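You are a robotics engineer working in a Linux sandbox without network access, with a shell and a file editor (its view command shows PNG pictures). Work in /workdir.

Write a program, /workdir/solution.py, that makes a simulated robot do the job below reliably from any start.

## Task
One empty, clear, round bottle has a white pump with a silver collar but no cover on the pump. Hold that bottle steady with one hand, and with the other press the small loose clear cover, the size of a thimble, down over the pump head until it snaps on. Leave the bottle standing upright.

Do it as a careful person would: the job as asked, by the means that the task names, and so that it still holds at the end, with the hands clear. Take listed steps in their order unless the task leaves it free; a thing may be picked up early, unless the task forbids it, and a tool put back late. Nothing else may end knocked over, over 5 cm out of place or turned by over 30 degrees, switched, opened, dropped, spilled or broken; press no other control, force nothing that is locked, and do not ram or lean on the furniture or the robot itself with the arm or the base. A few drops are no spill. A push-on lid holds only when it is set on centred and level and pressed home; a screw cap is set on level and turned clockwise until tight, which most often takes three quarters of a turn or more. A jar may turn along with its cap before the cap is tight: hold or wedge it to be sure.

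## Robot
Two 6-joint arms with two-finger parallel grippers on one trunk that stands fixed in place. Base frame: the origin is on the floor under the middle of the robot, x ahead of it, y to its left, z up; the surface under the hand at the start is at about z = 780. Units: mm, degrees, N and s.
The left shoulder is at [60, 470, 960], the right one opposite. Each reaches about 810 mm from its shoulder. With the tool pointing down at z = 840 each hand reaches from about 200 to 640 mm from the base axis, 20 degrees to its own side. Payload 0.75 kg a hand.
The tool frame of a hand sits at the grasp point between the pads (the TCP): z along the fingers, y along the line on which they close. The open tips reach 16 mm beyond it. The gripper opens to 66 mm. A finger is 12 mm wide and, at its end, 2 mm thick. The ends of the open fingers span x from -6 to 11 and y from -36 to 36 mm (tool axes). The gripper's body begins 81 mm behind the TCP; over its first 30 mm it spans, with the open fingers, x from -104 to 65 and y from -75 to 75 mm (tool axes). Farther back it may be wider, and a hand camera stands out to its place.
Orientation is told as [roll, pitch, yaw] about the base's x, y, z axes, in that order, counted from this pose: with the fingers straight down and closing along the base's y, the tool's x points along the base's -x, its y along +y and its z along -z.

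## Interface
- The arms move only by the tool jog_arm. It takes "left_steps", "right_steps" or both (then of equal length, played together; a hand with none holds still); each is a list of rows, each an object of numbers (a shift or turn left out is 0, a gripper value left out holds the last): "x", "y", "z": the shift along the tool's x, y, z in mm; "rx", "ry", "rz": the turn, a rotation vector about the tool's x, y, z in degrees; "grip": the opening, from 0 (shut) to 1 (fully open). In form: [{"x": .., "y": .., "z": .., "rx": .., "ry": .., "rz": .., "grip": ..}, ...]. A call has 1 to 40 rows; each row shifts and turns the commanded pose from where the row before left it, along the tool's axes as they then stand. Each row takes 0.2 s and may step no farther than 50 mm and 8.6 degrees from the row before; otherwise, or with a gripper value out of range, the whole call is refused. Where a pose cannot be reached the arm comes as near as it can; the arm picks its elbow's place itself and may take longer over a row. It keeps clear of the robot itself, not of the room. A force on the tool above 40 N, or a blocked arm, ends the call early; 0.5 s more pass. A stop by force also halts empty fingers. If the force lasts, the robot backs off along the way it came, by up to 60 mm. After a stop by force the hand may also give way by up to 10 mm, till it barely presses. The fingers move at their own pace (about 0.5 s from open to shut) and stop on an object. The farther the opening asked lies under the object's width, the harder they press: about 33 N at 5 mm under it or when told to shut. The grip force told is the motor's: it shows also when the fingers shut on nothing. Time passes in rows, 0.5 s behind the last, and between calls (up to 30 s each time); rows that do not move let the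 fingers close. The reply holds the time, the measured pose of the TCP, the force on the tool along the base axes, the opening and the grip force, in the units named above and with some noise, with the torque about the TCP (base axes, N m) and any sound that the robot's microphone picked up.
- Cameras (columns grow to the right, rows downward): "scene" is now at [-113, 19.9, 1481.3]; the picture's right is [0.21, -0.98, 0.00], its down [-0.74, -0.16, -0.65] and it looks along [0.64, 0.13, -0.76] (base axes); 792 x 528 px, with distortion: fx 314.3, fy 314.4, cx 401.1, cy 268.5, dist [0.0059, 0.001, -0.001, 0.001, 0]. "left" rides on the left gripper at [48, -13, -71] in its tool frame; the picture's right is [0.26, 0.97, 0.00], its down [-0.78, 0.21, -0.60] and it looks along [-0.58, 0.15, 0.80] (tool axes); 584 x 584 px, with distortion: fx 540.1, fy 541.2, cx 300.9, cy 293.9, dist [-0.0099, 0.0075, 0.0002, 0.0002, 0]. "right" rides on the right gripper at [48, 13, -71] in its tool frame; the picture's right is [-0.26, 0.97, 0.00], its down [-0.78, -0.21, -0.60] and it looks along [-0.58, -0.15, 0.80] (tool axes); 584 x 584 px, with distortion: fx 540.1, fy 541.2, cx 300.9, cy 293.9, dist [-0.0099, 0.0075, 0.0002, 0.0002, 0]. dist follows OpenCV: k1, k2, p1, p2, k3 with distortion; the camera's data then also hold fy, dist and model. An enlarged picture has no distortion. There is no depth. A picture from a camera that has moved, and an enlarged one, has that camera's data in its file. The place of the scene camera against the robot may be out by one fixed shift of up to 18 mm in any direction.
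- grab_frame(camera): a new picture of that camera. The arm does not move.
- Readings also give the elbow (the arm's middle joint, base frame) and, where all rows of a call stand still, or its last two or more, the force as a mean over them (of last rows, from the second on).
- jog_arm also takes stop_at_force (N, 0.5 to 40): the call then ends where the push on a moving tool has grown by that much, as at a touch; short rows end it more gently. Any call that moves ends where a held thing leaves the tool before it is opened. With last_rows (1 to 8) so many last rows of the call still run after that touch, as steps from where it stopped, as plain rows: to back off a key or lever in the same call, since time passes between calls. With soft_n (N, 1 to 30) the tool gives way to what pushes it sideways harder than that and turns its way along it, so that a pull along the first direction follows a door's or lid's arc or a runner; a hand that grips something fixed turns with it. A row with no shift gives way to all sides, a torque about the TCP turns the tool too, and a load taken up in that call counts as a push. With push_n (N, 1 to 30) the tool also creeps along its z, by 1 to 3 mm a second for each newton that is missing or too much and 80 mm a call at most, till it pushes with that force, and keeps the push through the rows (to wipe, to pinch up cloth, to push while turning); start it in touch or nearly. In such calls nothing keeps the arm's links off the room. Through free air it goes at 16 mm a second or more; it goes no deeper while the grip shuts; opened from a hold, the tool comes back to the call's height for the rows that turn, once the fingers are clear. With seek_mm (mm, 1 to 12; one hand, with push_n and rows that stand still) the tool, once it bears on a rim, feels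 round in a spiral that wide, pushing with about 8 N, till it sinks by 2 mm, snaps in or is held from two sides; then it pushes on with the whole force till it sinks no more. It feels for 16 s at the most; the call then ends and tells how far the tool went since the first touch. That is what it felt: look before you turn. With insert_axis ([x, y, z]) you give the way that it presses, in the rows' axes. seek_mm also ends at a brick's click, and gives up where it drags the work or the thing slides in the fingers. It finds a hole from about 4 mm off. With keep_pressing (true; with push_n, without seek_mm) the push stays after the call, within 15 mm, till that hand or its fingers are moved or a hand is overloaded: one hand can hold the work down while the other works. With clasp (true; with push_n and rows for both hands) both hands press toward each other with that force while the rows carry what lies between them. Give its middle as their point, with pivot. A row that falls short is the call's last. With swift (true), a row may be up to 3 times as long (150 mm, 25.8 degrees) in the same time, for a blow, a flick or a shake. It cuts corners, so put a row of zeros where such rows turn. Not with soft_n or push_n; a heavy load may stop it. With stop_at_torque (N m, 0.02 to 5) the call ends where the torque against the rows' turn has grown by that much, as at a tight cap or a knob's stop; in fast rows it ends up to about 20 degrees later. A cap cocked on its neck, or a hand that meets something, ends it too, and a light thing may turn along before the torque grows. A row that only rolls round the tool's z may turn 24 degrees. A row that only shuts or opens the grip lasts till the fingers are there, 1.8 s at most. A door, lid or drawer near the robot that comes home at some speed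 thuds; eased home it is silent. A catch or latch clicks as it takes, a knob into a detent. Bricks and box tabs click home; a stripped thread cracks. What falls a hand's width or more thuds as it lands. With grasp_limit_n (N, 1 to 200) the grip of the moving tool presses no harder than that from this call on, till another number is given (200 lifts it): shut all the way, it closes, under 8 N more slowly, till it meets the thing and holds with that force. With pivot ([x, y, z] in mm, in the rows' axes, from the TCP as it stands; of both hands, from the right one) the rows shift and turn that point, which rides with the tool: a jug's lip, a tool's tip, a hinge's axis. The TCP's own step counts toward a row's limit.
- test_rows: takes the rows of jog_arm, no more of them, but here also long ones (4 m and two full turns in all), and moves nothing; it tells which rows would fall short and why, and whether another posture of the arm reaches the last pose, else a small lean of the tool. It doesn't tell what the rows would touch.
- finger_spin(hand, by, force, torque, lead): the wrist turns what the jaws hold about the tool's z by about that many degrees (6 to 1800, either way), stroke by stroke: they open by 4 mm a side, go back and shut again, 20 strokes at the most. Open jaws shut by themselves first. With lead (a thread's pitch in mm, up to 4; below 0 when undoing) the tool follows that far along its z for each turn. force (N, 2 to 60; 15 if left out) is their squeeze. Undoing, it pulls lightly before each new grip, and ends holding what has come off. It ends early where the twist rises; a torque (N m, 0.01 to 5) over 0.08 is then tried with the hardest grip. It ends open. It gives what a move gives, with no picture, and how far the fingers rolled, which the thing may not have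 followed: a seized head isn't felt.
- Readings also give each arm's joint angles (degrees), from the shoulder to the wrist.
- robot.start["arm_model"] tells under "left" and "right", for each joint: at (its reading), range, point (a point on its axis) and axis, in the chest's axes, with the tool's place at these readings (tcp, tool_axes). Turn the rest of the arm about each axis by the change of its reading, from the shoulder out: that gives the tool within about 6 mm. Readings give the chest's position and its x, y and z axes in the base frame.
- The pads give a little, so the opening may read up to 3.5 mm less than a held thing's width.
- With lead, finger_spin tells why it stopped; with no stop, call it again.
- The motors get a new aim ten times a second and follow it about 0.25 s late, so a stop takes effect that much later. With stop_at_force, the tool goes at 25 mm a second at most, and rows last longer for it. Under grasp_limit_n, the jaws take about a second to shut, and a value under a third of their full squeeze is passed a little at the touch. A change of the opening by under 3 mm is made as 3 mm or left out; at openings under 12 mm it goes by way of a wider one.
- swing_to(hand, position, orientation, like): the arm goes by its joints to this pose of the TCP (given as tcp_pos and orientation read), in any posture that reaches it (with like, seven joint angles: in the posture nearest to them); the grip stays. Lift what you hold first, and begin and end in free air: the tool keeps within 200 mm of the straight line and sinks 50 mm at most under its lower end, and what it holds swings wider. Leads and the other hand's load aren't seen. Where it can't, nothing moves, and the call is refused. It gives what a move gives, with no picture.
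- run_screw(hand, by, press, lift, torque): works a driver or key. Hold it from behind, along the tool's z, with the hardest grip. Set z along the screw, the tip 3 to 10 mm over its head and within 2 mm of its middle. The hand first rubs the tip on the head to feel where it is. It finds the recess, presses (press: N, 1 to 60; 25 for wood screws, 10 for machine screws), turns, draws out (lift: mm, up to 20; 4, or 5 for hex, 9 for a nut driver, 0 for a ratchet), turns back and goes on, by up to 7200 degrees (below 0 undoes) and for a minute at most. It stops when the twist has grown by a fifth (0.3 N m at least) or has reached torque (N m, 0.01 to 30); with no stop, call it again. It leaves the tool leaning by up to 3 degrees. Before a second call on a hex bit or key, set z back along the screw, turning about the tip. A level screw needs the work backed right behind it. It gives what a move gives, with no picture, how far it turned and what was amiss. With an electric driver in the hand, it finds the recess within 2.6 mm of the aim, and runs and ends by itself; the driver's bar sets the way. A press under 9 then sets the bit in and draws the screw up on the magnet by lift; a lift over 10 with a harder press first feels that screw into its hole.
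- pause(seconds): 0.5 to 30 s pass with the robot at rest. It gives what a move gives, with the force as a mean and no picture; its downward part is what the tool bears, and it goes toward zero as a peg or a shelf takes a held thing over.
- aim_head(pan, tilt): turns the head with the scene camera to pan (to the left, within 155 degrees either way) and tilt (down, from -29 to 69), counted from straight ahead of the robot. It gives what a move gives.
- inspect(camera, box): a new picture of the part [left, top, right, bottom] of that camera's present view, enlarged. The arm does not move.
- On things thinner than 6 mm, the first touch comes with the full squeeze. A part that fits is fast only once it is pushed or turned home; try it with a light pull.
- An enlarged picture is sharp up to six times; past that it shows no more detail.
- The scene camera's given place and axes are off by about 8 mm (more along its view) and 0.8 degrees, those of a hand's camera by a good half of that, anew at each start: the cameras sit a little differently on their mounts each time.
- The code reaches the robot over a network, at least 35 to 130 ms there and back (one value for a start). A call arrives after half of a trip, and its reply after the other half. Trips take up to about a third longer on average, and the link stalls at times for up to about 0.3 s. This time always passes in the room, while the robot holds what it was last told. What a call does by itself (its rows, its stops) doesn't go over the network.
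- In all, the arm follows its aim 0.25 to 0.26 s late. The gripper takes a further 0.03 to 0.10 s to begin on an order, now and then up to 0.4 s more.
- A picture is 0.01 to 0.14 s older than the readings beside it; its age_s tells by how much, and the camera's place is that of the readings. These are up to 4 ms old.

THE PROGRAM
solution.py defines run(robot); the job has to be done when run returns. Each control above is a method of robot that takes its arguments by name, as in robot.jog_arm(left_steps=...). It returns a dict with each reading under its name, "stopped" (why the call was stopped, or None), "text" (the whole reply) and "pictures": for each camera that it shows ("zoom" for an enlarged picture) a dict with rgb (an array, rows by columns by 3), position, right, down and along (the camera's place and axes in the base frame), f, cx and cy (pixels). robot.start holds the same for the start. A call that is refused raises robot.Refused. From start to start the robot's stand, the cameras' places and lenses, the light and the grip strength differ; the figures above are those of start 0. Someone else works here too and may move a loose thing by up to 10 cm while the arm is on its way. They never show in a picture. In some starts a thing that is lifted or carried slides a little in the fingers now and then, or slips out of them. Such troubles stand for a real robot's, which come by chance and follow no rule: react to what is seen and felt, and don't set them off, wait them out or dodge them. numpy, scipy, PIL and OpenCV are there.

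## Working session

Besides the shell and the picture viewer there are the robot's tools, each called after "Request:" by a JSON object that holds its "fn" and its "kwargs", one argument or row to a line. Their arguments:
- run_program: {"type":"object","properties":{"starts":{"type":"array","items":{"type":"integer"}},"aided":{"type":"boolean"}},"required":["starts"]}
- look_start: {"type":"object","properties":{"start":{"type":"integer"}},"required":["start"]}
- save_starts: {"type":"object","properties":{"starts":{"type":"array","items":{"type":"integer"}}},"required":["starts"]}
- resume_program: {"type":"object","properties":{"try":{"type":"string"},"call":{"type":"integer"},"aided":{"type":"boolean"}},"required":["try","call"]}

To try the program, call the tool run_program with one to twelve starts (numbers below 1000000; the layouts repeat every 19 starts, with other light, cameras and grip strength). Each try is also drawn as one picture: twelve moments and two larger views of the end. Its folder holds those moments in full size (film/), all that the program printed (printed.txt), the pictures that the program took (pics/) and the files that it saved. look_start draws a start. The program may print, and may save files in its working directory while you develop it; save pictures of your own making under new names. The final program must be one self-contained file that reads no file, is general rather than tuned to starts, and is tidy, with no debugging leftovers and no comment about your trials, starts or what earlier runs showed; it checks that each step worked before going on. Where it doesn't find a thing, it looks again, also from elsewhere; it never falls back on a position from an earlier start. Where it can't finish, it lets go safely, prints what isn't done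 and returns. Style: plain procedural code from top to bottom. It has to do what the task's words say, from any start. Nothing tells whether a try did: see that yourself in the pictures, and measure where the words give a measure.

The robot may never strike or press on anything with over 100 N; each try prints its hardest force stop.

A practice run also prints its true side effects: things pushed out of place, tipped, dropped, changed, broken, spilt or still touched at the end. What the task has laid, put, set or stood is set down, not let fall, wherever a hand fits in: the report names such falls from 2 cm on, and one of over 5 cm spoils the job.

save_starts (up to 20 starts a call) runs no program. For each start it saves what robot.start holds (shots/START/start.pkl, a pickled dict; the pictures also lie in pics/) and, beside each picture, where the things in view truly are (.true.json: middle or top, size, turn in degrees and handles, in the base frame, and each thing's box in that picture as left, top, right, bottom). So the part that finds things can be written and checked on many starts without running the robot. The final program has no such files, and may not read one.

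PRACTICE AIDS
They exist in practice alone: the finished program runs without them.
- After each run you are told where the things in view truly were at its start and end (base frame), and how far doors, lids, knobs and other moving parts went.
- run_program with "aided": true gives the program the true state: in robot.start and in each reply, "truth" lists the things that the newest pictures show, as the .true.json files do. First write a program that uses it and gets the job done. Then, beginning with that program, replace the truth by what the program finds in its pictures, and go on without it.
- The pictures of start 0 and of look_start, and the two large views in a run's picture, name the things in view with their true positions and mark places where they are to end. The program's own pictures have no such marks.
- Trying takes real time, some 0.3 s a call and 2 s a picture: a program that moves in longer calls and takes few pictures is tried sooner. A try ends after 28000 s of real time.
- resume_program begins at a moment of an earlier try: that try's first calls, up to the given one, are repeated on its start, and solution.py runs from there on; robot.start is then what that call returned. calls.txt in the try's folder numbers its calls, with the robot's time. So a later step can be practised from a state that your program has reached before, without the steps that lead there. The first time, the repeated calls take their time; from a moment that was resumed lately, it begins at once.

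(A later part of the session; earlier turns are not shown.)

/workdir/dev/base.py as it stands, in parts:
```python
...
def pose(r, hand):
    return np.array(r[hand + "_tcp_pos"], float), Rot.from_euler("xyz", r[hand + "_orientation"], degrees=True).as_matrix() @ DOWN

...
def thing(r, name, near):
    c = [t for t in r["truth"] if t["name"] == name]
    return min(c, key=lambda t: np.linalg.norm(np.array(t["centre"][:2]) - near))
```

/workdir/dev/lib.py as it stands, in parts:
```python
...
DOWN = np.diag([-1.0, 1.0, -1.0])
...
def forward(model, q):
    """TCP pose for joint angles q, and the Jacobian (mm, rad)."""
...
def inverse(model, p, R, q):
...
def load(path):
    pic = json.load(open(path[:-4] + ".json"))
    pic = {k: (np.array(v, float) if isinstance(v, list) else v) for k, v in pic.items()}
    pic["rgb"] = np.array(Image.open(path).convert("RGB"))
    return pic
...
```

```bash
cd /workdir && cat dev/e4.py; cat dev/showlog.py dev/mont.py
```

```text
PUMP = {"walls": [(7.69, -1.5, 7.83, -13.1, 14), (9.74, -15.1, 9.74, -23, 10), (13.3, -25, 13.3, -42, 12)],
        "rims": [("end", 7.69, 0, 0.8, 1, 14), ("near", 9.74, -14.1, 0.3, 1, 6), ("near", 13.3, -24, 0.4, 1, 8)],
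        "solids": [(7.7, -14.1, -1), (9.74, -24, -14.1), (13.3, -43, -24)]}
BOTTLE = dict(PUMP, walls=PUMP["walls"] + [(19, -64, 19, -145, 20)])
CAP = {"walls": [(11, 1, 10.72, 25.6, 24)], "rims": [("near", 11, 0, 0, -1, 14), ("far", 11, 0, 0, -1, 14), ("end", 10.7, 27.6, 1.2, 1, 14)], "solids": []}

def finger_wire():
    P, T = [], []
    for (x0, x1, zt, s, ox, oy, yo), sg in (((-1.34, 8.77, 15.08, 0.168, 0.263, 0.23, 34.15), 1), ((-2.55, 7.5, 17.23, 0.166, 0.265, 0.23, 35.08), -1)):
        for a, b, n in [((x0+0.8,33,zt),(x1-0.8,33,zt),12),((x0-s*1.5,33,zt-1.5),(x0-s*22,33,zt-22),14),((x1+ox*1.5,yo+oy*1.5,zt-1.5),(x1+ox*12,yo+oy*12,zt-12),10)]:
            p = np.linspace(a, b, n) * [1, sg, 1]; P.append(p); T.append(np.tile(p[-1] - p[0], (n, 1)))
    return {"wire": (np.vstack(P), np.vstack(T))}

RISE = np.array([0.12, 0.5, 0, 0.4, 0.15, 0.15, 0.15])
FALL = np.array([-0.12, -1.2, 0, -0.25, -0.15, -0.15, -0.15])

def turn_to(a, b):
    v = np.cross(a, b)
    return Rot.from_rotvec(v * np.arctan2(np.linalg.norm(v), a @ b) / max(np.linalg.norm(v), 1e-9)).as_matrix()

def yaw(deg):
    return Rot.from_euler("z", deg, degrees=True).as_matrix()

def jog(S, h, rows, **k):
    r = S["robot"].jog_arm(**{h + "_steps": rows}, **k)
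    S["now"] = r
    S["log"].append(("jog", h, S["cmd"][h], k, {a: b for a, b in r.items() if a not in ("pictures", "truth")}))
    extra = [l for l in r["text"].split("\n") if not l.startswith(("left", "right", "chest", "head", "t:"))]
    if r["stopped"] or extra:
        print("   STOP/TEXT", r["stopped"], extra)
    return r

def move(S, h, p, R, mm=30.0, **k):
    p = np.array(p, float)
    rows = rows_between(*S["cmd"][h], p, R, mm=mm)
    S["cmd"][h] = (p, R)
    r = jog(S, h, rows, **k)
    if r["stopped"]:
        S["cmd"][h] = pose(r, h)
    return r

def joints(S, h, p, R):
    return inverse(S["model"][h], p, R, S["now"][h + "_joint angles"])

def steer(S, h, p, R, mm=15.0, **k):
    q_now, q_goal, q_cmd = joints(S, h, *pose(S["now"], h)), joints(S, h, p, R), joints(S, h, *S["cmd"][h])
    lag, step = q_cmd - q_now, q_goal - q_now
    lag = np.where(step > 0.04, np.maximum(lag, RISE), np.where(step < -0.04, np.minimum(lag, FALL), lag))
    r = move(S, h, *forward(S["model"][h], q_goal + lag)[:2], mm=mm, **k)
    pm, Rm = pose(r, h)
    print("      steer err", (pm - p).round(1), np.degrees(Rot.from_matrix(Rm @ R.T).as_rotvec()).round(1), "step", step.round(2), "F", r[h + "_force"])
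    return r

def look(S, h, tag):
    r = S["robot"].grab_frame(camera=h)
    pic = r["pictures"][h]
    for t in r["truth"]:
        if abs(t["centre"][1] + 50) < 220:
            if t["name"] == "overcap": S["cap"] = t
            if t["name"] == "treatment pump": S["pump"] = t
    if h != "scene":
        pic["position"] = pic["position"] + pose(S["now"], h)[1] @ S["mount"][h]
    S["pics"].append((tag, h, {a: b for a, b in pic.items() if a != "rgb"}, cv2.imencode(".png", pic["rgb"])[1], pose(S["now"], h) if h != "scene" else None, S.get("cap"), S.get("pump")))
    return pic

def locate(pic, shape, place, axes, reach, squash=0.0, sigmas=(3, 3, 0.01, 1e-4)):
    place, score = search(pic, shape, place, axes, reach, squash)
    f = refine([pic], shape, place, axes, squash, sigmas)
    f["score"] = score
    return f

def fmt(f):
    return "%s lean %s sq %.3f q %.2f" % (f["place"].round(1), np.degrees(f["axes"][:2, 2]).round(1), f["squash"], f["quality"])

def tr(t):
    return "%s tilt %s" % (t["centre"], t["tilt"])

def run(robot):
    S = {"robot": robot, "now": robot.start, "model": robot.start["arm_model"], "log": [], "pics": [], "mount": {}}
    try:
        job(robot, S)
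    finally:
        pickle.dump((S["model"], S["log"], S["pics"], S["mount"]), open("log.pkl", "wb"))

def job(robot, S):
    r = robot.start
    S["cmd"] = {h: pose(r, h) for h in ("left", "right")}
    for h in ("left", "right"):
        p, R = pose(r, h)
        pic = r["pictures"][h]
        o, sc = search(pic, finger_wire(), p, R, 20, blur=2.0)
        f = refine([pic], finger_wire(), o, R, 0, (1.5, 1.5, 1.5, 1e-4), spans=(10, 8, 5, 3, 2, 2))
        S["mount"][h] = R.T @ (p - f["place"])
        print("mount", h, S["mount"][h].round(1), "%.2f" % f["quality"], np.degrees(Rot.from_matrix(R.T @ f["axes"]).as_rotvec()).round(1))
    move(S, "left", [300, 270, 1060], DOWN); move(S, "right", [300, -270, 1060], DOWN)
    robot.aim_head(pan=-5, tilt=50)
    pic = look(S, "scene", "scene")
    u, v = project(pic, [450, -50, 820])
    robot.inspect(camera="scene", box=[int(u - 132), int(v - 88), int(u + 132), int(v + 88)])
    print("truth", tr(S["cap"]), tr(S["pump"]))
    G = np.array([2.5, 0, 3.0])
    R0 = frame(15, 48)
    back = -unit(R0[:, 2] * [1, 1, 0])
    for tries in range(2):
        cap = np.array(S["cap"]["centre"]) - [0, 0, 13.7]
        move(S, "right", cap + back * 70 + UP * 110, R0)
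        look(S, "scene", "scene"); pic = look(S, "right", "cap_far")
        if np.linalg.norm(np.array(S["cap"]["centre"]) - [0, 0, 13.7] - cap) < 5: break
        print("CAP MOVED", tr(S["cap"]))
    move(S, "right", cap + back * 45 + UP * 50, R0)
    f = {"place": cap, "axes": yaw(15)}
    for k, (b, u) in enumerate([(20, 18), (0, 6), (0, 0), (0, 0), (0, 0)]):
        pic = look(S, "right", "cap")
        if np.linalg.norm(np.array(S["cap"]["centre"]) - [0, 0, 13.7] - cap) > 5:
            print("CAP MOVED late", k, tr(S["cap"])); return
        f = locate(pic, CAP, f["place"], f["axes"], 30 if k == 0 else 6)
        T = turn_to(UP, f["axes"][:, 2])
        R = T @ R0
        goal = f["place"] + T @ (UP * (19 + u) + back * b) - R @ G
        err = goal - pose(S["now"], "right")[0]
        print("cap", fmt(f), "err", err.round(1))
        if k > 2 and np.linalg.norm(err) < 1.5: break
        steer(S, "right", goal, R)
    r = jog(S, "right", [{"grip": 0.0}], grasp_limit_n=GRIP)
    print("gap", r["right_finger_gap"], r["right_grasp_force"])
    p, R = pose(r, "right")
    f = locate(look(S, "right", "held"), CAP, f["place"], f["axes"], 3, 0.06, (3, 3, 0.01, 0.03))
    held = (R.T @ (f["place"] - p), R.T @ f["axes"], f["squash"])
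    print("held", fmt(f), held[0].round(1), held[1][:, 2].round(3), tr(S["cap"]))
    def held_fit(pic):
        p, R = pose(S["now"], "right")
        f = refine([pic], CAP, p + R @ held[0], R @ held[1], held[2], (2, 2, 0.01, 0.01))
        print("   held", (R.T @ (f["place"] - p)).round(1), (R.T @ f["axes"][:, 2]).round(3), "sq %.3f q %.2f" % (f["squash"], f["quality"]), "gap", S["now"]["right_finger_gap"], tr(S["cap"]))
        return f
    steer(S, "right", p + UP * 25, R)
    held_fit(look(S, "right", "held"))
    move(S, "right", p + [0, -60, 170], R)
    held_fit(look(S, "right", "held"))
    look(S, "scene", "scene")
    if S["now"]["right_finger_gap"] < 15:
        print("LOST", tr(S["cap"])); return
    # bottle
    L0 = frame(-33, 3)
    lback = -unit(L0[:, 2] * [1, 1, 0])
    for tries in range(2):
        top = np.array(S["pump"]["centre"]) + [0, 0, 80]
        move(S, "left", top + lback * 130 + UP * 20, frame(-25, 20))
        move(S, "left", top + lback * 90 - UP * 55, L0)
        look(S, "scene", "scene")
        if np.linalg.norm(np.array(S["pump"]["centre"]) + [0, 0, 80] - top) < 5: break
        print("BOTTLE MOVED", tr(S["pump"]))
    f = {"place": top, "axes": yaw(-33)}
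    GL = np.array([3, 0, 3.0])
    for k, b in enumerate([45, 15, 0, 0, 0, 0]):
        pic = look(S, "left", "bottle")
        if np.linalg.norm(np.array(S["pump"]["centre"]) + [0, 0, 80] - top) > 5:
            print("BOTTLE MOVED late", k, tr(S["pump"])); return
        f = locate(pic, BOTTLE, f["place"], f["axes"], 35 if k == 0 else 6)
        T = turn_to(UP, f["axes"][:, 2])
        R = T @ L0
        goal = f["place"] + T @ (-UP * 74 + lback * b) - R @ GL
        err = R.T @ (goal - pose(S["now"], "left")[0])
        print("bottle", fmt(f), "err", err.round(1))
        if k > 2 and abs(err[1]) < 1 and np.linalg.norm(err) < 4: break
        steer(S, "left", goal, R)
    r = jog(S, "left", [{"grip": 0.0}], grasp_limit_n=15)
    f = locate(look(S, "left", "bottle_held"), BOTTLE, f["place"], f["axes"], 4)
    print("lgap", r["left_finger_gap"], r["left_grasp_force"], fmt(f), tr(S["pump"]))
    # cap over the pump
    top = np.array(S["pump"]["centre"]) + [0, 0, 80]
    R = yaw(27) @ pose(S["now"], "right")[1]
    back = -unit(R[:, 2] * [1, 1, 0])
    move(S, "right", top + back * 50 + UP * 22 - R @ held[0], R)
    f = {"place": top, "axes": yaw(42)}
    stages = [(15, 12, 99), (0, 10, 99), (0, 5, 1.0), (0, -4, 0.8), (0, -11, 0.6)]
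    stage = -1
    for k in range(22):
        pic = look(S, "right", "align")
        if S["now"]["right_finger_gap"] < 15:
            print("LOST", tr(S["cap"])); return
        c = held_fit(pic)
        f = locate(pic, PUMP, f["place"], f["axes"], 30 if k == 0 else 4)
        T = turn_to(f["axes"][:, 2], UP)
        rel = T @ (c["place"] - f["place"])
        lean = T @ c["axes"][:, 2]
        print("pump", fmt(f), "REL", rel.round(1), "lean", np.degrees(lean[:2]).round(1), "true rel", np.array(S["cap"]["centre"]) - S["pump"]["centre"] - [0, 0, 93.7])
        if stage < 0 or (np.hypot(*rel[:2]) < stages[stage][2] and abs(rel[2] - stages[stage][1]) < 3) or stages[stage][2] > 50:
            stage += 1
            if stage >= 3: look(S, "left", "left_align")
            if stage == len(stages): break
        b, u, _ = stages[stage]
        p, R = pose(S["now"], "right")
        Q = turn_to(lean, UP) if stage < 3 else np.eye(3)
        goal = c["place"] - rel + back * b + UP * u + Q @ (p - c["place"])
        steer(S, "right", goal, Q @ R)
    p, R = pose(S["now"], "right")
    r = jog(S, "right", [{}] * 15, push_n=PUSH, insert_axis=(R.T @ -UP).tolist())
    print("pressed", (pose(r, "right")[0] - p).round(1), r["right_force"], r["right_finger_gap"])
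    pic = look(S, "right", "pressed"); look(S, "left", "left_pressed")
    c = held_fit(pic); f = locate(pic, PUMP, f["place"], f["axes"], 4)
    print("pump", fmt(f), "REL", (turn_to(f["axes"][:, 2], UP) @ (c["place"] - f["place"])).round(1), tr(S["cap"]), tr(S["pump"]))
    S["cmd"]["right"] = pose(r, "right")
    jog(S, "right", [{"grip": 0.8}, {}, {}])
    look(S, "right", "released")
    p, R = S["cmd"]["right"]
    move(S, "right", p + back * 50 + UP * 20, R)
    look(S, "right", "after")
    jog(S, "left", [{"grip": 1.0}, {}, {}])
    p, R = S["cmd"]["left"]
    move(S, "left", p + lback * 70 + UP * 10, R)
    look(S, "left", "after"); look(S, "right", "after")
    print("END", tr(S["cap"]), tr(S["pump"]))

GRIP, PUSH = 12, 20
import sys; sys.path.insert(0,'/workdir/dev')
from lib import *
M,log,pics,mount=pickle.load(open(sys.argv[1]+'/log.pkl','rb'))
np.set_printoptions(precision=2,suppress=True,linewidth=200)
a,b=int(sys.argv[2]),int(sys.argv[3])
for i,(k,h,cmd,kw,r) in list(enumerate(log))[a:b]:
    qm=inverse(M[h],*pose(r,h),r[h+'_joint angles']); qc=inverse(M[h],*cmd,qm)
    print(i,h[0],r['t'],r[h+'_tcp_pos'],'q',qm[[0,1,3,5]],'lag',(qc-qm)[[0,1,3,4,5]],r[h+'_finger_gap'],r[h+'_grasp_force'],r[h+'_force'],'L' if h=='right' else 'R',r[('left' if h=='right' else 'right')+'_tcp_pos'])
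print([(p[0],p[5]['centre'],p[6]['centre']) for p in pics[-6:]])
import sys
from PIL import Image, ImageDraw
def mont(paths, out, cols=3, size=None):
    ims=[Image.open(p).convert('RGB') for p in paths]
    if size: ims=[im.resize((size, int(im.height*size/im.width)), Image.LANCZOS) for im in ims]
    w=max(i.width for i in ims); h=max(i.height for i in ims)
    W=Image.new('RGB',(w*cols,h*((len(ims)+cols-1)//cols)))
    for k,(im,p) in enumerate(zip(ims,paths)):
        ImageDraw.Draw(im).text((3,3),'/'.join(p.split('/')[-3:]).replace('/pics',''),fill=(255,255,0))
        W.paste(im,((k%cols)*w,(k//cols)*h))
    W.save(out)
if __name__=='__main__':
    mont(sys.argv[4:], sys.argv[1], int(sys.argv[2]), int(sys.argv[3]) or None)
```

```bash
cd /workdir && cat runs/006_start0/calls.txt | cut -c1-160 | tail -60; tail -40 runs/006_start0/printed.txt | cut -c1-220; ls runs/006_start0 runs/006_start0/pics | head -80
```

```text
34 32.9 s jog_arm
35 33.0 s grab_frame
36 34.8 s jog_arm
37 35.0 s grab_frame
38 36.7 s jog_arm
39 36.8 s grab_frame
40 38.0 s jog_arm
41 38.1 s grab_frame
42 39.2 s jog_arm
43 39.3 s grab_frame
44 39.6 s grab_frame
45 40.5 s jog_arm
46 40.6 s grab_frame
47 41.6 s jog_arm
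48 41.7 s grab_frame
49 42.7 s jog_arm
50 42.9 s grab_frame
51 44.1 s jog_arm
52 44.2 s grab_frame
53 45.2 s jog_arm
54 45.3 s grab_frame
55 46.4 s jog_arm
56 46.5 s grab_frame
57 47.5 s jog_arm
58 47.7 s grab_frame
59 48.9 s jog_arm
60 49.0 s grab_frame
61 50.0 s jog_arm
62 50.1 s grab_frame
63 51.1 s jog_arm
64 51.3 s grab_frame
65 52.3 s jog_arm
66 52.4 s grab_frame
67 53.6 s jog_arm
68 53.8 s grab_frame
69 54.0 s grab_frame
70 54.9 s jog_arm
71 55.0 s grab_frame
72 56.0 s jog_arm
73 56.2 s grab_frame
74 57.2 s jog_arm
75 57.3 s grab_frame
76 58.5 s jog_arm
77 58.6 s grab_frame
78 59.6 s jog_arm
79 59.7 s grab_frame
80 60.9 s jog_arm
81 61.0 s grab_frame
82 62.0 s jog_arm
83 66.2 s jog_arm
84 66.3 s grab_frame
85 66.5 s grab_frame
86 68.1 s jog_arm
87 68.2 s grab_frame
88 69.3 s jog_arm
89 69.5 s grab_frame
90 71.8 s jog_arm
91 73.0 s jog_arm
92 73.1 s grab_frame
93 73.3 s grab_frame
   held [16.2  0.6 16.6] [-0.655 -0.    -0.756] sq 0.065 q 0.64 gap 20.8 [551.0, -71.0, 940.0] tilt 0
pump [551.4 -66.  935.5] lean [3.  0.7] sq -0.000 q 0.70 REL [-1.3 -1.3 -7.8] lean [-1.4 -0.9] true rel [-1.  -2.  -6.7]
      steer err [-1.3 -0.9 -1.2] [-0.3  0.3  0. ] step [ 0.02  0.19  0.   -1.07 -0.15  0.87  0.2 ] F [-17.6, -14.8, -2.5]
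   held [15.9  1.  16.7] [-0.643 -0.002 -0.766] sq 0.063 q 0.64 gap 20.8 [551.0, -70.0, 942.0] tilt 0
pump [551.3 -66.  935.3] lean [5.2 1.8] sq -0.000 q 0.59 REL [-1.3 -0.4 -5. ] lean [-3.9 -2.5] true rel [ 0.   0.  -4.7]
      steer err [-0.7 -0.5 -0.8] [-0.1  0.1  0.1] step [-0.06  0.23  0.   -0.6   0.01  0.38 -0.03] F [-17.4, -13.9, -3.3]
   held [16.5  0.4 16.2] [-0.654 -0.002 -0.757] sq 0.065 q 0.66 gap 20.8 [552.0, -71.0, 942.0] tilt 1
pump [551.4 -66.2 935.4] lean [5.1 2.2] sq -0.000 q 0.65 REL [-1.  -1.3 -4.8] lean [-3.2 -2.2] true rel [ 0.  -1.  -4.7]
      steer err [-0.1 -0.6 -0.5] [-0.2  0.1 -0.4] step [ 0.04  0.3   0.   -0.69 -0.1   0.38  0.13] F [-16.5, -14.6, -2.4]
   held [16.2  1.  16.6] [-0.645 -0.    -0.764] sq 0.064 q 0.60 gap 20.8 [552.0, -70.0, 943.0] tilt 1
pump [550.2 -66.7 935.5] lean [2.6 0.3] sq -0.000 q 0.66 REL [ 0.7  0.5 -4.5] lean [-1.1 -0.5] true rel [ 0.   0.  -3.7]
      steer err [-0.5 -0.6 -3.2] [-0.3  0.3  0. ] step [ 0.01 -0.21  0.    0.27 -0.   -0.06  0.01] F [17.3, 12.2, 0.8]
   held [16.7  1.  15.8] [-0.67   0.003 -0.742] sq 0.067 q 0.64 gap 20.8 [551.0, -71.0, 940.0] tilt 1
pump [550.5 -66.8 935.4] lean [2.2 0.2] sq -0.000 q 0.72 REL [-1.5 -1.2 -6.9] lean [0.9 1.2] true rel [-1.  -1.  -6.7]
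      steer err [-1.4 -0.8 -1.3] [-0.2  0.2  0.1] step [ 0.01  0.27  0.   -1.04 -0.1   0.76  0.13] F [-17.2, -14.8, -2.9]
   held [16.1  0.7 16.8] [-0.645  0.001 -0.764] sq 0.062 q 0.62 gap 20.8 [551.0, -71.0, 942.0] tilt 2
pump [550.6 -66.8 935.5] lean [2.2 0.2] sq -0.000 q 0.75 REL [-0.5 -0.5 -5.8] lean [-0.2  0.1] true rel [-1.  -1.  -4.7]
      steer err [-0.8 -0.9  0. ] [-0.1  0.2 -0.1] step [ 0.01  0.4   0.    0.32  0.08 -0.72 -0.1 ] F [3.7, 2.3, 6.8]
   held [16.9  1.  15.8] [-0.653  0.006 -0.758] sq 0.071 q 0.61 gap 20.8 [551.0, -71.0, 936.0] tilt 2
pump [551.  -66.3 935.5] lean [3.7 1.3] sq -0.000 q 0.73 REL [ -2.   -1.8 -10.8] lean [-1.3 -0.4] true rel [ -1.   -1.  -10.7]
      steer err [-1.8 -1.5 -3.2] [-0.2  0.5  0. ] step [ 0.02  0.58  0.   -0.98 -0.07  0.39  0.09] F [-17.0, -13.7, -2.8]
   held [16.3  0.8 16.2] [-0.658  0.008 -0.753] sq 0.067 q 0.63 gap 20.8 [551.0, -71.0, 933.0] tilt 2
pump [551.4 -66.4 935.5] lean [4.1 1.3] sq -0.000 q 0.73 REL [ -1.3  -1.  -14.1] lean [-1.   0.2] true rel [ -1.   -1.  -13.7]
      steer err [ 0.5  0.7 -1.4] [-0.1  0.1  0.1] step [-0.01  0.2   0.   -0.96 -0.08  0.75  0.11] F [-19.2, -14.3, -3.1]
   held [15.9  0.9 16.9] [-0.642 -0.003 -0.767] sq 0.062 q 0.64 gap 20.8 [553.0, -69.0, 935.0] tilt 2
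pump [550.9 -66.7 935.3] lean [2.9 0.6] sq -0.000 q 0.71 REL [  0.9   1.4 -12.3] lean [-0.2 -0.3] true rel [  1.    1.  -11.7]
      steer err [-0.4  0.7 -2.8] [-0.2  0.4  0.1] step [-0.06 -0.41  0.    0.46  0.06 -0.05 -0.09] F [16.0, 13.1, 0.7]
   held [16.   0.5 16.9] [-0.668  0.001 -0.744] sq 0.055 q 0.67 gap 20.8 [551.0, -70.0, 933.0] tilt 3
pump [550.3 -67.5 935.4] lean [ 1.2 -0.7] sq 0.000 q 0.76 REL [ -0.1   0.6 -14. ] lean [3.2 2.7] true rel [ -1.    0.  -13.7]
      steer err [-0.7 -0.7 -3.1] [-0.3  0.3 -0. ] step [-0.06 -0.23  0.   -0.19  0.01  0.42 -0.03] F [0.1, 0.4, -9.3]
   held [16.4  0.6 16.1] [-0.66   0.003 -0.752] sq 0.065 q 0.70 gap 20.8 [551.0, -71.0, 933.0] tilt 3
pump [549.9 -67.9 935.5] lean [ 1.  -0.9] sq 0.000 q 0.80 REL [ -1.   -0.9 -13.9] lean [3.1 2.8] true rel [ -1.   -1.  -13.7]
      steer err [ 0.4 -1.3  0.1] [-0.  -0.  -0.3] step [ 0.01  0.15  0.   -0.83 -0.09  0.68  0.11] F [-18.5, -14.5, -2.2]
   held [16.2  0.7 16.3] [-0.655  0.007 -0.756] sq 0.065 q 0.68 gap 20.8 [552.0, -71.0, 936.0] tilt 3
pump [550.4 -67.2 935.3] lean [ 0.1 -0.9] sq -0.000 q 0.69 REL [ -0.2  -1.7 -10.6] lean [3.6 2.7] true rel [  0.   -1.  -10.7]
      steer err [-0.6 -0.3 -0.9] [-0.2 -0.  -0.1] step [ 0.13  0.29  0.   -0.43 -0.13  0.12  0.21] F [-18.5, -15.0, -3.5]
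pressed [  6.7   7.8 -21. ] [3.2, 2.9, 20.7] 18.8
   held [16.3  1.  15.9] [-0.665  0.    -0.747] sq 0.068 q 0.42 gap 18.8 [555.0, -66.0, 925.0] tilt 2
pump [553.7 -63.6 935.3] lean [2.  0.1] sq -0.000 q 0.84 REL [  4.7   5.3 -32.7] [555.0, -66.0, 925.0] tilt 2 [554.0, -68.0, 853.0] tilt 1
END [540.0, -80.0, 925.0] tilt 0 [540.0, -80.0, 853.0] tilt 0
runs/006_start0:
calls.txt
film
film.png
log.pkl
pics
printed.txt
solution.py

runs/006_start0/pics:
000_left.json
000_left.png
000_right.json
000_right.png
000_scene.json
000_scene.png
005_scene.json
005_scene.png
006_zoom.json
006_zoom.png
008_scene.json
008_scene.png
009_right.json
009_right.png
011_right.json
011_right.png
013_right.json
013_right.png
015_right.json
015_right.png
018_right.json
018_right.png
020_right.json
020_right.png
023_right.json
023_right.png
025_right.json
025_right.png
026_scene.json
026_scene.png
029_scene.json
029_scene.png
030_left.json
030_left.png
032_left.json
032_left.png
034_left.json
034_left.png
036_left.json
036_left.png
039_left.json
039_left.png
041_right.json
041_right.png
043_right.json
043_right.png
046_right.json
046_right.png
048_right.json
048_right.png
049_left.json
049_left.png
051_right.json
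051_right.png
053_right.json
053_right.png
055_right.json
055_right.png
058_right.json
058_right.png
060_right.json
060_right.png
062_right.json
062_right.png
064_right.json
064_right.png
066_right.json
066_right.png
069_right.json
069_right.png
```

View /workdir/runs/006_start0/film.png

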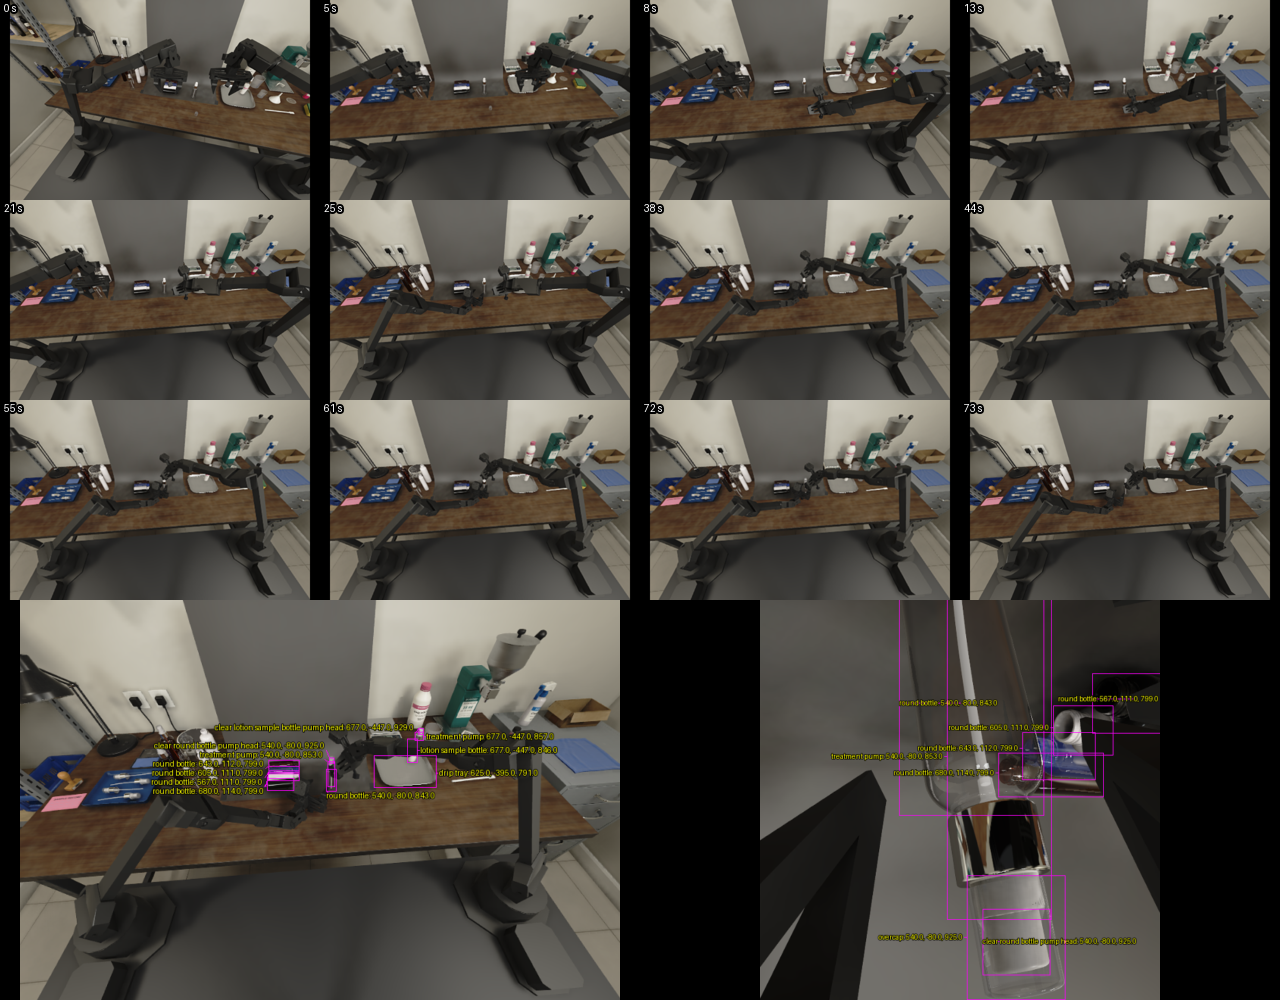

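```bash
cd /workdir && python3 dev/mont.py /tmp/m.png 3 440 runs/006_start0/pics/{048_right,066_right,081_right,084_right,085_left,089_right}.png
```

```text
Traceback (most recent call last):
  File "/workdir/dev/mont.py", line 13, in <module>
    mont(sys.argv[4:], sys.argv[1], int(sys.argv[2]), int(sys.argv[3]) or None)
    ~~~~^^^^^^^^^^^^^^^^^^^^^^^^^^^^^^^^^^^^^^^^^^^^^^^^^^^^^^^^^^^^^^^^^^^^^^^
  File "/workdir/dev/mont.py", line 4, in mont
    ims=[Image.open(p).convert('RGB') for p in paths]
         ~~~~~~~~~~^^^
FileNotFoundError: [Errno 2] No such file or directory: 'runs/006_start0/pics/084_right.png'
```

View /tmp/m.png

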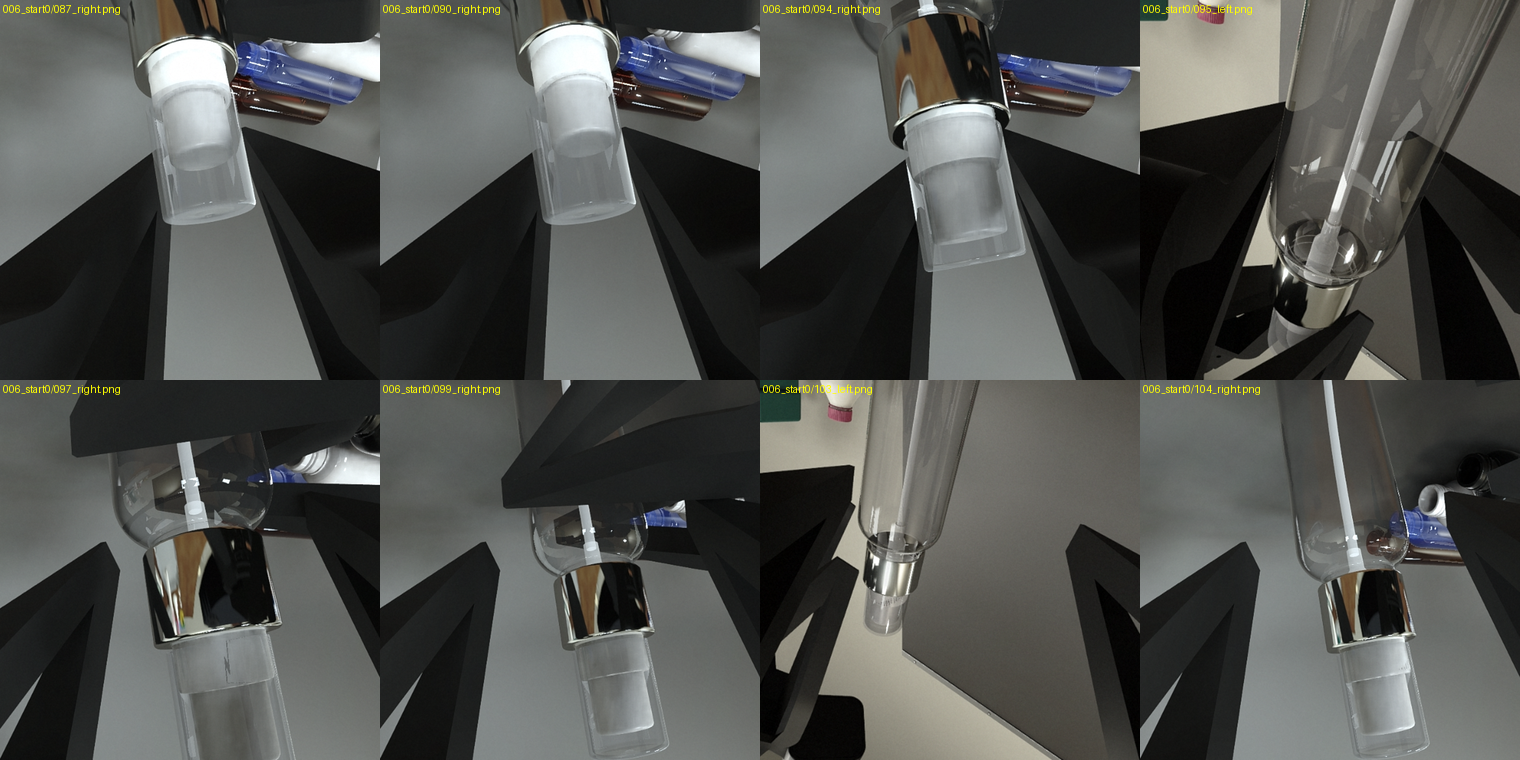

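```bash
cd /workdir && cat > dev/e5.py <<'EOF'

def info(robot, r, tag, cam="right"):
    g = robot.grab_frame(camera=cam)
    c = thing(g, "overcap", np.array([550, -70])); b = thing(g, "treatment pump", np.array([550, -70]))
    hd = [t for t in g["truth"] if "pump head" in t["name"] and abs(t["centre"][1] + 70) < 100]
    extra = [l for l in r["text"].split("\n") if not l.startswith(("left", "right", "chest", "head", "t:"))]
    print(tag, "t", r["t"], r["right_tcp_pos"], r["right_orientation"], "F", r["right_force"], "gap", r["right_finger_gap"], r["right_grasp_force"], "L", r["left_tcp_pos"], r["left_force"], "| cap", c["centre"], c["tilt"], "pump", b["centre"], b["tilt"], [h["centre"] for h in hd], r["stopped"], extra)

def shift(R, d, n=1, **k):
    v = R.T @ np.array(d, float) / n
    return [dict(x=float(v[0]), y=float(v[1]), z=float(v[2]), **k)] * n

def run(robot):
    r = robot.start
    print(list(r.keys()))
    p, R = pose(r, "right")
    info(robot, r, "start")
    for k in range(14):
        r = robot.jog_arm(right_steps=shift(R, [0, 0, -3], 3))
        info(robot, r, "down %d" % (3 * k + 3))
        if r["stopped"]: break
EOF
cat dev/base.py dev/e5.py > solution.py
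```

```text
(no output)
```

Request:
{"fn": "resume_program", "kwargs": {
  "try": "006_start0",
  "call": 82,
  "aided": true
}}

```text
start 0: the program ran to its end; ended at 82 s after 29 calls; force stops 0; side effects: bottle clear is still touched; pump clear overcap is still touched; picture: runs/007_start0/film.png
truly, at the start (base frame, mm): round bottle middle [550.0, -70.0, 843.0], turned -90.0 degrees; treatment pump middle [550.0, -70.0, 853.0], turned -90.0 degrees; clear round bottle pump head middle [550.0, -70.0, 925.0], slid to -0.0 (shut 0.0, open 5.0); overcap middle [390.0, -100.0, 794.0], turned -90.0 degrees; round bottle middle [567.0, 111.0, 799.0], turned 2.0 degrees; round bottle middle [605.0, 111.0, 799.0], turned 2.0 degrees
truly, at the end (base frame, mm): round bottle middle [555.0, -67.0, 843.0], turned -89.0 degrees; treatment pump middle [555.0, -67.0, 853.0], turned -89.0 degrees; overcap middle [557.0, -65.0, 925.0], turned -61.0 degrees; clear round bottle pump head middle [556.0, -66.0, 926.0], slid to -0.0 (shut 0.0, open 5.0); round bottle middle [567.0, 111.0, 799.0], turned 2.0 degrees; round bottle middle [605.0, 111.0, 799.0], turned 2.0 degrees; round bottle middle [643.0, 112.0, 799.0], turned 1.0 degrees; round bottle middle [680.0, 114.0, 799.0], turned -179.0 degrees; drip tray middle [625.0, -395.0, 791.0], turned -90.0 degrees; lotion sample bottle middle [677.0, -447.0, 846.0], turned -90.0 degrees; treatment pump middle [677.0, -447.0, 857.0], turned -90.0 degrees; clear lotion sample bottle pump head middle [677.0, -447.0, 929.0], slid to -0.0 (shut 0.0, open 5.0)
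truly, parts that move: clear round bottle pump head slides from 0 (shut) to 5 (open) mm: -0 at the start, -0 to -0 on the way, -0 at the end; clear square bottle pump head slides from 0 (shut) to 5 (open) mm: -0 at the start, -0 to -0 on the way, -0 at the end; scale tare key slides from 0 (shut) to 2 (open) mm: -0 at the start, -0 to -0 on the way, -0 at the end; clear lotion sample bottle pump head slides from 0 (shut) to 5 (open) mm: -0 at the start, -0 to -0 on the way, -0 at the end
, 933.0] 3 pump [552.0, -70.0, 853.0] 0 [[552.0, -69.0, 925.0]] None []
down 12 t 67.5 [555.2, -63.6, 942.9] [1.7, -37.7, 40.9] F [5.4, 4.5, 9.5] gap 20.8 13.4 L [554.9, -70.1, 866.9] [-0.9, 2.1, 3.5] | cap [554.0, -67.0, 932.0] 3 pump [552.0, -69.0, 853.0] 0 [[553.0, -69.0, 926.0]] None []
down 15 t 69.0 [554.4, -63.7, 937.8] [1.7, -37.4, 40.8] F [4.0, 1.3, 6.1] gap 20.8 12.9 L [555.0, -70.1, 866.9] [-1.8, 1.4, 3.9] | cap [553.0, -68.0, 927.0] 6 pump [552.0, -69.0, 853.0] 0 [[553.0, -69.0, 926.0]] None []
down 18 t 70.6 [554.8, -63.5, 936.1] [1.7, -37.5, 41.1] F [0.0, -0.5, 6.0] gap 20.8 12.5 L [555.4, -69.7, 866.9] [-0.2, 1.7, 4.2] | cap [554.0, -68.0, 925.0] 5 pump [553.0, -69.0, 853.0] 1 [[553.0, -68.0, 926.0]] None []
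down 21 t 72.0 [555.0, -63.4, 935.9] [2.0, -37.6, 41.1] F [2.3, 0.4, 9.2] gap 20.8 12.9 L [555.7, -69.7, 866.8] [-0.7, 0.4, 3.8] | cap [554.0, -67.0, 925.0] 5 pump [553.0, -69.0, 853.0] 1 [[553.0, -68.0, 926.0]] None []
down 24 t 73.4 [555.6, -62.8, 935.5] [2.1, -38.0, 41.0] F [4.5, 2.3, 11.3] gap 20.8 13.1 L [556.2, -69.3, 866.8] [-0.7, 2.0, 3.8] | cap [554.0, -67.0, 925.0] 5 pump [553.0, -68.0, 853.0] 1 [[554.0, -67.0, 926.0]] None []
down 27 t 74.8 [556.3, -62.0, 935.3] [2.0, -38.4, 41.0] F [6.1, 5.3, 12.8] gap 20.8 13.2 L [556.6, -68.9, 866.9] [-1.7, 3.6, 2.9] | cap [555.0, -66.0, 925.0] 4 pump [554.0, -68.0, 853.0] 1 [[555.0, -67.0, 926.0]] None []
down 30 t 76.1 [556.7, -61.5, 935.3] [2.0, -38.7, 40.9] F [4.0, 3.0, 14.1] gap 20.8 13.5 L [557.0, -68.5, 866.9] [-1.9, 3.0, 2.5] | cap [556.0, -66.0, 925.0] 4 pump [554.0, -68.0, 853.0] 1 [[555.0, -66.0, 926.0]] None []
down 33 t 77.5 [556.8, -61.4, 935.3] [2.0, -38.9, 40.9] F [6.7, 5.3, 14.1] gap 20.8 13.5 L [557.3, -68.2, 866.8] [-0.4, 3.2, 2.1] | cap [556.0, -65.0, 925.0] 4 pump [554.0, -67.0, 853.0] 1 [[555.0, -66.0, 926.0]] None []
down 36 t 78.9 [557.4, -60.9, 934.3] [2.0, -39.2, 40.8] F [7.1, 4.9, 15.7] gap 20.8 13.2 L [557.5, -68.0, 866.8] [-0.7, 3.1, 1.9] | cap [556.0, -65.0, 925.0] 5 pump [554.0, -67.0, 853.0] 1 [[556.0, -66.0, 926.0]] None []
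down 39 t 80.3 [557.9, -60.7, 933.6] [2.0, -39.5, 40.8] F [3.1, 2.5, 16.4] gap 20.8 13.3 L [557.6, -67.9, 866.8] [-0.3, 2.4, 2.8] | cap [556.0, -65.0, 925.0] 6 pump [554.0, -67.0, 853.0] 1 [[556.0, -66.0, 926.0]] None []
down 42 t 81.7 [557.8, -60.3, 932.8] [2.0, -39.7, 40.9] F [4.9, 3.0, 17.4] gap 20.9 13.1 L [557.8, -67.8, 866.8] [-0.9, 2.2, 1.7] | cap [557.0, -65.0, 925.0] 6 pump [555.0, -67.0, 853.0] 1 [[556.0, -66.0, 926.0]] None []
```

```bash
cd /workdir && cat > dev/stiff.py <<'EOF'
import sys; sys.path.insert(0,'/workdir/dev')
from lib import *
M,log,pics,mount=pickle.load(open(sys.argv[1]+'/log.pkl','rb'))
np.set_printoptions(precision=3,suppress=True,linewidth=200)
for hand in ('right','left'):
    L=[];T=[]
    for i,(k,h,cmd,kw,r) in enumerate(log):
        if h!=hand: continue
        if 'push_n' in kw: break
        qm=inverse(M[h],*pose(r,h),r[h+'_joint angles']); qc=inverse(M[h],*cmd,qm)
        p,R,J=forward(M[h],qm)
        tau=J[:3].T@np.array(r[h+'_force'])/1000+J[3:].T@np.array(r[h+'_moment'])/200
        L.append(qc-qm);T.append(tau)
    L=np.array(L);T=np.array(T)
    for j in (0,1,3,4,5,6):
        A=np.c_[L[:,j],np.ones(len(L))]
        c=np.linalg.lstsq(A,T[:,j],rcond=None)[0]
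        print(hand,j,'K Nm/deg %.3f  (%.1f Nm/rad) off %.3f'%(c[0],c[0]*57.3,c[1]),'res %.3f'%np.std(A@c-T[:,j]),'lag range',L[:,j].min().round(2),L[:,j].max().round(2),'tau',T[:,j].min().round(2),T[:,j].max().round(2))
for i,(k,h,cmd,kw,r) in enumerate(log):
    if 'push_n' in kw: print(i, repr(log[i-1][2]), log[i-1][4]['t'])
    if h=='left': last=cmd
print([repr(l[2]) for l in log if l[1]=='left'][-3])
EOF
python3 dev/stiff.py runs/006_start0; head -c 1500 runs/007_start0/printed.txt
```

```text
right 0 K Nm/deg -0.829  (-47.5 Nm/rad) off -0.140 res 0.593 lag range -0.27 0.25 tau -1.33 1.25
right 1 K Nm/deg -0.486  (-27.9 Nm/rad) off 0.409 res 1.961 lag range -1.75 1.11 tau -3.93 5.42
right 3 K Nm/deg -6.922  (-396.6 Nm/rad) off 0.128 res 1.869 lag range -1.4 0.75 tau -5.75 6.35
right 4 K Nm/deg 0.139  (7.9 Nm/rad) off 0.050 res 0.273 lag range -0.84 0.68 tau -0.64 0.66
right 5 K Nm/deg 2.408  (138.0 Nm/rad) off 1.342 res 2.260 lag range -0.76 0.95 tau -3.43 3.85
right 6 K Nm/deg 0.004  (0.2 Nm/rad) off 0.001 res 0.048 lag range -0.66 0.8 tau -0.07 0.12
left 0 K Nm/deg 0.032  (1.8 Nm/rad) off -0.375 res 0.686 lag range -1.39 0.15 tau -1.8 0.86
left 1 K Nm/deg -2.515  (-144.1 Nm/rad) off -1.069 res 1.433 lag range -2.15 1.16 tau -3.96 5.85
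left 3 K Nm/deg -1.901  (-108.9 Nm/rad) off -0.117 res 1.373 lag range -0.7 0.84 tau -4.19 1.98
left 4 K Nm/deg -0.233  (-13.4 Nm/rad) off 0.118 res 0.214 lag range -1.29 0.94 tau -0.2 0.7
left 5 K Nm/deg 0.118  (6.7 Nm/rad) off 0.473 res 1.731 lag range -0.52 0.96 tau -2.75 2.21
left 6 K Nm/deg 0.213  (12.2 Nm/rad) off -0.024 res 0.046 lag range -0.02 0.55 tau -0.06 0.11
39 (array([554.133, -64.088, 943.956]), array([[-0.606, -0.67 ,  0.429],
       [-0.526,  0.742,  0.416],
       [-0.597,  0.026, -0.802]])) 62.0
(array([555.376, -67.777, 862.936]), array([[-0.007,  0.541,  0.841],
       [ 0.044,  0.84 , -0.54 ],
       [-0.999,  0.034, -0.029]]))
['stopped', 'text', 't', 'left_tcp_pos', 'left_orientation', 'left_force', 'left_moment', 'left_finger_gap', 'left_grasp_force', 'left_joint angles', 'left_elbow', 'right_tcp_pos', 'right_orientation', 'right_force', 'right_moment', 'right_finger_gap', 'right_grasp_force', 'right_joint angles', 'right_elbow', "right joints allow a turn about the tool's z of", 'chest position', 'chest axes', 'head pan, tilt', 'truth', 'pictures', 'arm_model']
start t 62.0 [552.9, -65.7, 946.2] [1.7, -36.8, 40.9] F [-18.2, -14.9, -2.4] gap 20.8 13.2 L [554.6, -70.9, 866.7] [-2.2, 2.4, 4.2] | cap [552.0, -70.0, 935.0] 3 pump [552.0, -70.0, 853.0] 0 [[552.0, -70.0, 925.0]] None []
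down 3 t 63.4 [552.9, -65.3, 946.2] [1.7, -36.9, 40.9] F [-6.3, -5.5, 3.2] gap 20.8 13.1 L [554.6, -70.9, 866.7] [-2.4, 0.7, 3.8] | cap [552.0, -69.0, 935.0] 3 pump [552.0, -70.0, 853.0] 0 [[552.0, -70.0, 925.0]] None []
down 6 t 64.8 [553.8, -64.6, 944.3] [1.7, -37.1, 40.9] F [-1.1, -1.3, 4.8] gap 20.8 12.6 L [554.6, -70.9, 866.7] [-1.4, 1.3, 4.0] | cap [553.0, -69.0, 933.0] 3 pump [552.0, -70.0, 853.0] 0 [[552.0, -70.0, 925.0]] None []
down 9 t 66.2 [554.3, -64.0, 943.7] [1.7, -37.3, 40.9] F [1.9, 2.0, 7.1] gap 20.8 13.3 L [554.8, -70.8, 866.7] [-2.8, 1.9, 3.4] | cap [553.0, -68.0, 933.0] 3 pump [552.0, -70.0, 853.0] 0 [[552.0, -69.0, 925.0]] None []
down 12 t 67.5 [555.2, -63.6, 942.9] [1.7, -37.7, 40.9] F [5.4, 4.5, 9.5] gap 20.8 13.4 L [554.9, -70.1, 866.9] [-0.9, 2.1, 3.5] | cap [554.0, -67.0, 932.0] 3 pump [552.0
```

```bash
cd /workdir && cat > dev/stiff2.py <<'EOF'
import sys,re; sys.path.insert(0,'/workdir/dev')
from lib import *
M,log,pics,mount=pickle.load(open('runs/006_start0/log.pkl','rb'))
np.set_printoptions(precision=2,suppress=True,linewidth=200)
pc,Rc=log[38][2]; q=log[38][4]['right_joint angles']; m=M['right']
print(m)
print(log[38][4]['text'])
rows=[l for l in open('runs/007_start0/printed.txt') if l.startswith('down')]
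for l in rows:
    d=float(l.split()[1]); a=[np.array(eval(x)) for x in re.findall(r'\[[-0-9., ]+\]',l)]
    p=a[0]; R=Rot.from_euler('xyz',a[1],degrees=True).as_matrix()@DOWN; F=a[2]
    qm=inverse(m,p,R,q); qc=inverse(m,pc-[0,0,d],Rc,q)
    J=forward(m,qm)[2]
    print(d,'lag',(qc-qm)[[0,1,3,4,5,6]],'tau',(-J[:3].T@F/1000)[[0,1,3,4,5,6]],F)
print(J[:3]/57.3)
EOF
python3 dev/stiff2.py
```

```text
{'at': [50.53, 9.86, 0.0, 70.34, 0.05, 100.38, 50.47], 'range': [[-175.0, 175.0], [-104.0, 70.0], [0.0, 0.0], [2.0, 178.0], [-175.0, 175.0], [-105.0, 126.0], [-175.0, 175.0]], 'point': [[60.0, -470.0, -48.1], [60.0, -470.0, 0.0], [60.0, -470.0, 0.0], [129.9, -385.1, 285.4], [255.2, -232.9, 319.4], [317.8, -156.8, 336.5], [317.1, -157.6, 231.7]], 'axis': [[0.0, 0.0, 1.0], [-0.772, 0.6356, 0.0], [0.0, 0.0, 0.0], [-0.772, 0.6356, 0.0], [0.6264, 0.7607, 0.1703], [-0.7721, 0.6355, 0.0008], [-0.007, -0.0072, -1.0]], 'slides': [False, False, False, False, False, False, False], 'tcp': [316.5, -158.3, 136.7], 'tool_axes': [[-1.0, -0.0004, 0.0062], [-0.0005, 1.0, -0.0072], [-0.0062, -0.0072, -1.0]]}
t: 62.0
left_tcp_pos: [554.4, -70.7, 866.6]
left_orientation: [52.5, -87.7, -85.6]
left_force: [-1.9, 1.7, 4.2]
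left_moment: [0.11, 0.1, -0.1]
left_finger_gap: 32.8
left_grasp_force: 15.7
left_joint angles: [52.9, 63.3, 0.0, 61.3, -146.6, 37.9, 151.2]
left_elbow: [238.0, 235.0, 1041.9]
right_tcp_pos: [553.0, -66.1, 946.1]
right_orientation: [1.7, -36.8, 40.9]
right_force: [-18.5, -15.0, -3.5]
right_moment: [0.28, -0.26, -0.01]
right_finger_gap: 20.8
right_grasp_force: 13.0
right_joint angles: [38.3, 36.0, 0.0, 65.9, 5.0, 41.5, -5.9]
right_elbow: [236.1, -330.8, 1168.1]
right joints allow a turn about the tool's z of: [180.0, -170.0]
chest position: [-0.1, 0.1, 960.0]
chest axes: [[1.0, 0.0, 0.0], [0.0, 1.0, 0.0], [0.0, 0.0, 1.0]]
head pan, tilt: [-5.1, 49.9]
3.0 lag [-0.05  0.78 -0.45  0.33 -0.05 -0.37] tau [ 0.16  1.93 -0.53  0.04 -0.95 -0.  ] [-6.3 -5.5  3.2]
6.0 lag [-0.05  0.68 -0.15  0.32 -0.06 -0.36] tau [ 0.2   3.04  1.61 -0.    0.31  0.  ] [-1.1 -1.3  4.8]
9.0 lag [-0.06  0.73  0.16  0.34 -0.2  -0.4 ] tau [-0.22  4.59  3.55 -0.13  1.28  0.  ] [1.9 2.  7.1]
12.0 lag [-0.03  0.83  0.25  0.27  0.   -0.32] tau [-0.03  6.2   5.51 -0.14  2.26  0.  ] [5.4 4.5 9.5]
15.0 lag [-0.1   0.79  0.02  0.46 -0.02 -0.6 ] tau [0.98 3.99 3.42 0.11 1.38 0.  ] [4.  1.3 6.1]
18.0 lag [-0.02  0.82  0.19  0.13 -0.15 -0.06] tau [ 0.25  3.83  2.41 -0.02  0.68  0.  ] [ 0.  -0.5  6. ]
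21.0 lag [ 0.1   0.93  0.48 -0.45 -0.5   0.46] tau [0.74 5.94 4.27 0.02 1.45 0.  ] [2.3 0.4 9.2]
24.0 lag [ 0.11  1.1   0.53 -0.57 -0.32  0.49] tau [ 0.69  7.37  5.81 -0.04  2.17  0.  ] [ 4.5  2.3 11.3]
27.0 lag [ 0.05  1.24  0.66 -0.4  -0.18  0.32] tau [-0.14  8.42  7.16 -0.23  2.83  0.  ] [ 6.1  5.3 12.8]
30.0 lag [ 0.02  1.44  0.77 -0.29 -0.17  0.11] tau [ 0.14  9.19  7.   -0.17  2.52  0.  ] [ 4.   3.  14.1]
33.0 lag [ 0.02  1.69  0.83 -0.29 -0.28  0.1 ] tau [ 0.1   9.28  7.82 -0.2   3.08  0.  ] [ 6.7  5.3 14.1]
36.0 lag [-0.    1.81  0.89 -0.2  -0.15 -0.07] tau [ 0.47 10.33  8.51 -0.15  3.3   0.  ] [ 7.1  4.9 15.7]
39.0 lag [ 0.02  1.99  0.88 -0.25 -0.03 -0.  ] tau [ 0.02 10.67  7.75 -0.21  2.67  0.  ] [ 3.1  2.5 16.4]
42.0 lag [ 0.    2.2   0.86 -0.36 -0.03  0.15] tau [ 0.51 11.37  8.57 -0.15  3.08  0.  ] [ 4.9  3.  17.4]
[[ -7.15  -0.37  -0.    -3.17  -1.21  -2.3    0.  ]
 [  8.69  -0.29   0.    -2.5    1.62  -1.43  -0.  ]
 [  0.   -11.25   0.    -7.28   0.21  -2.2   -0.  ]]
```

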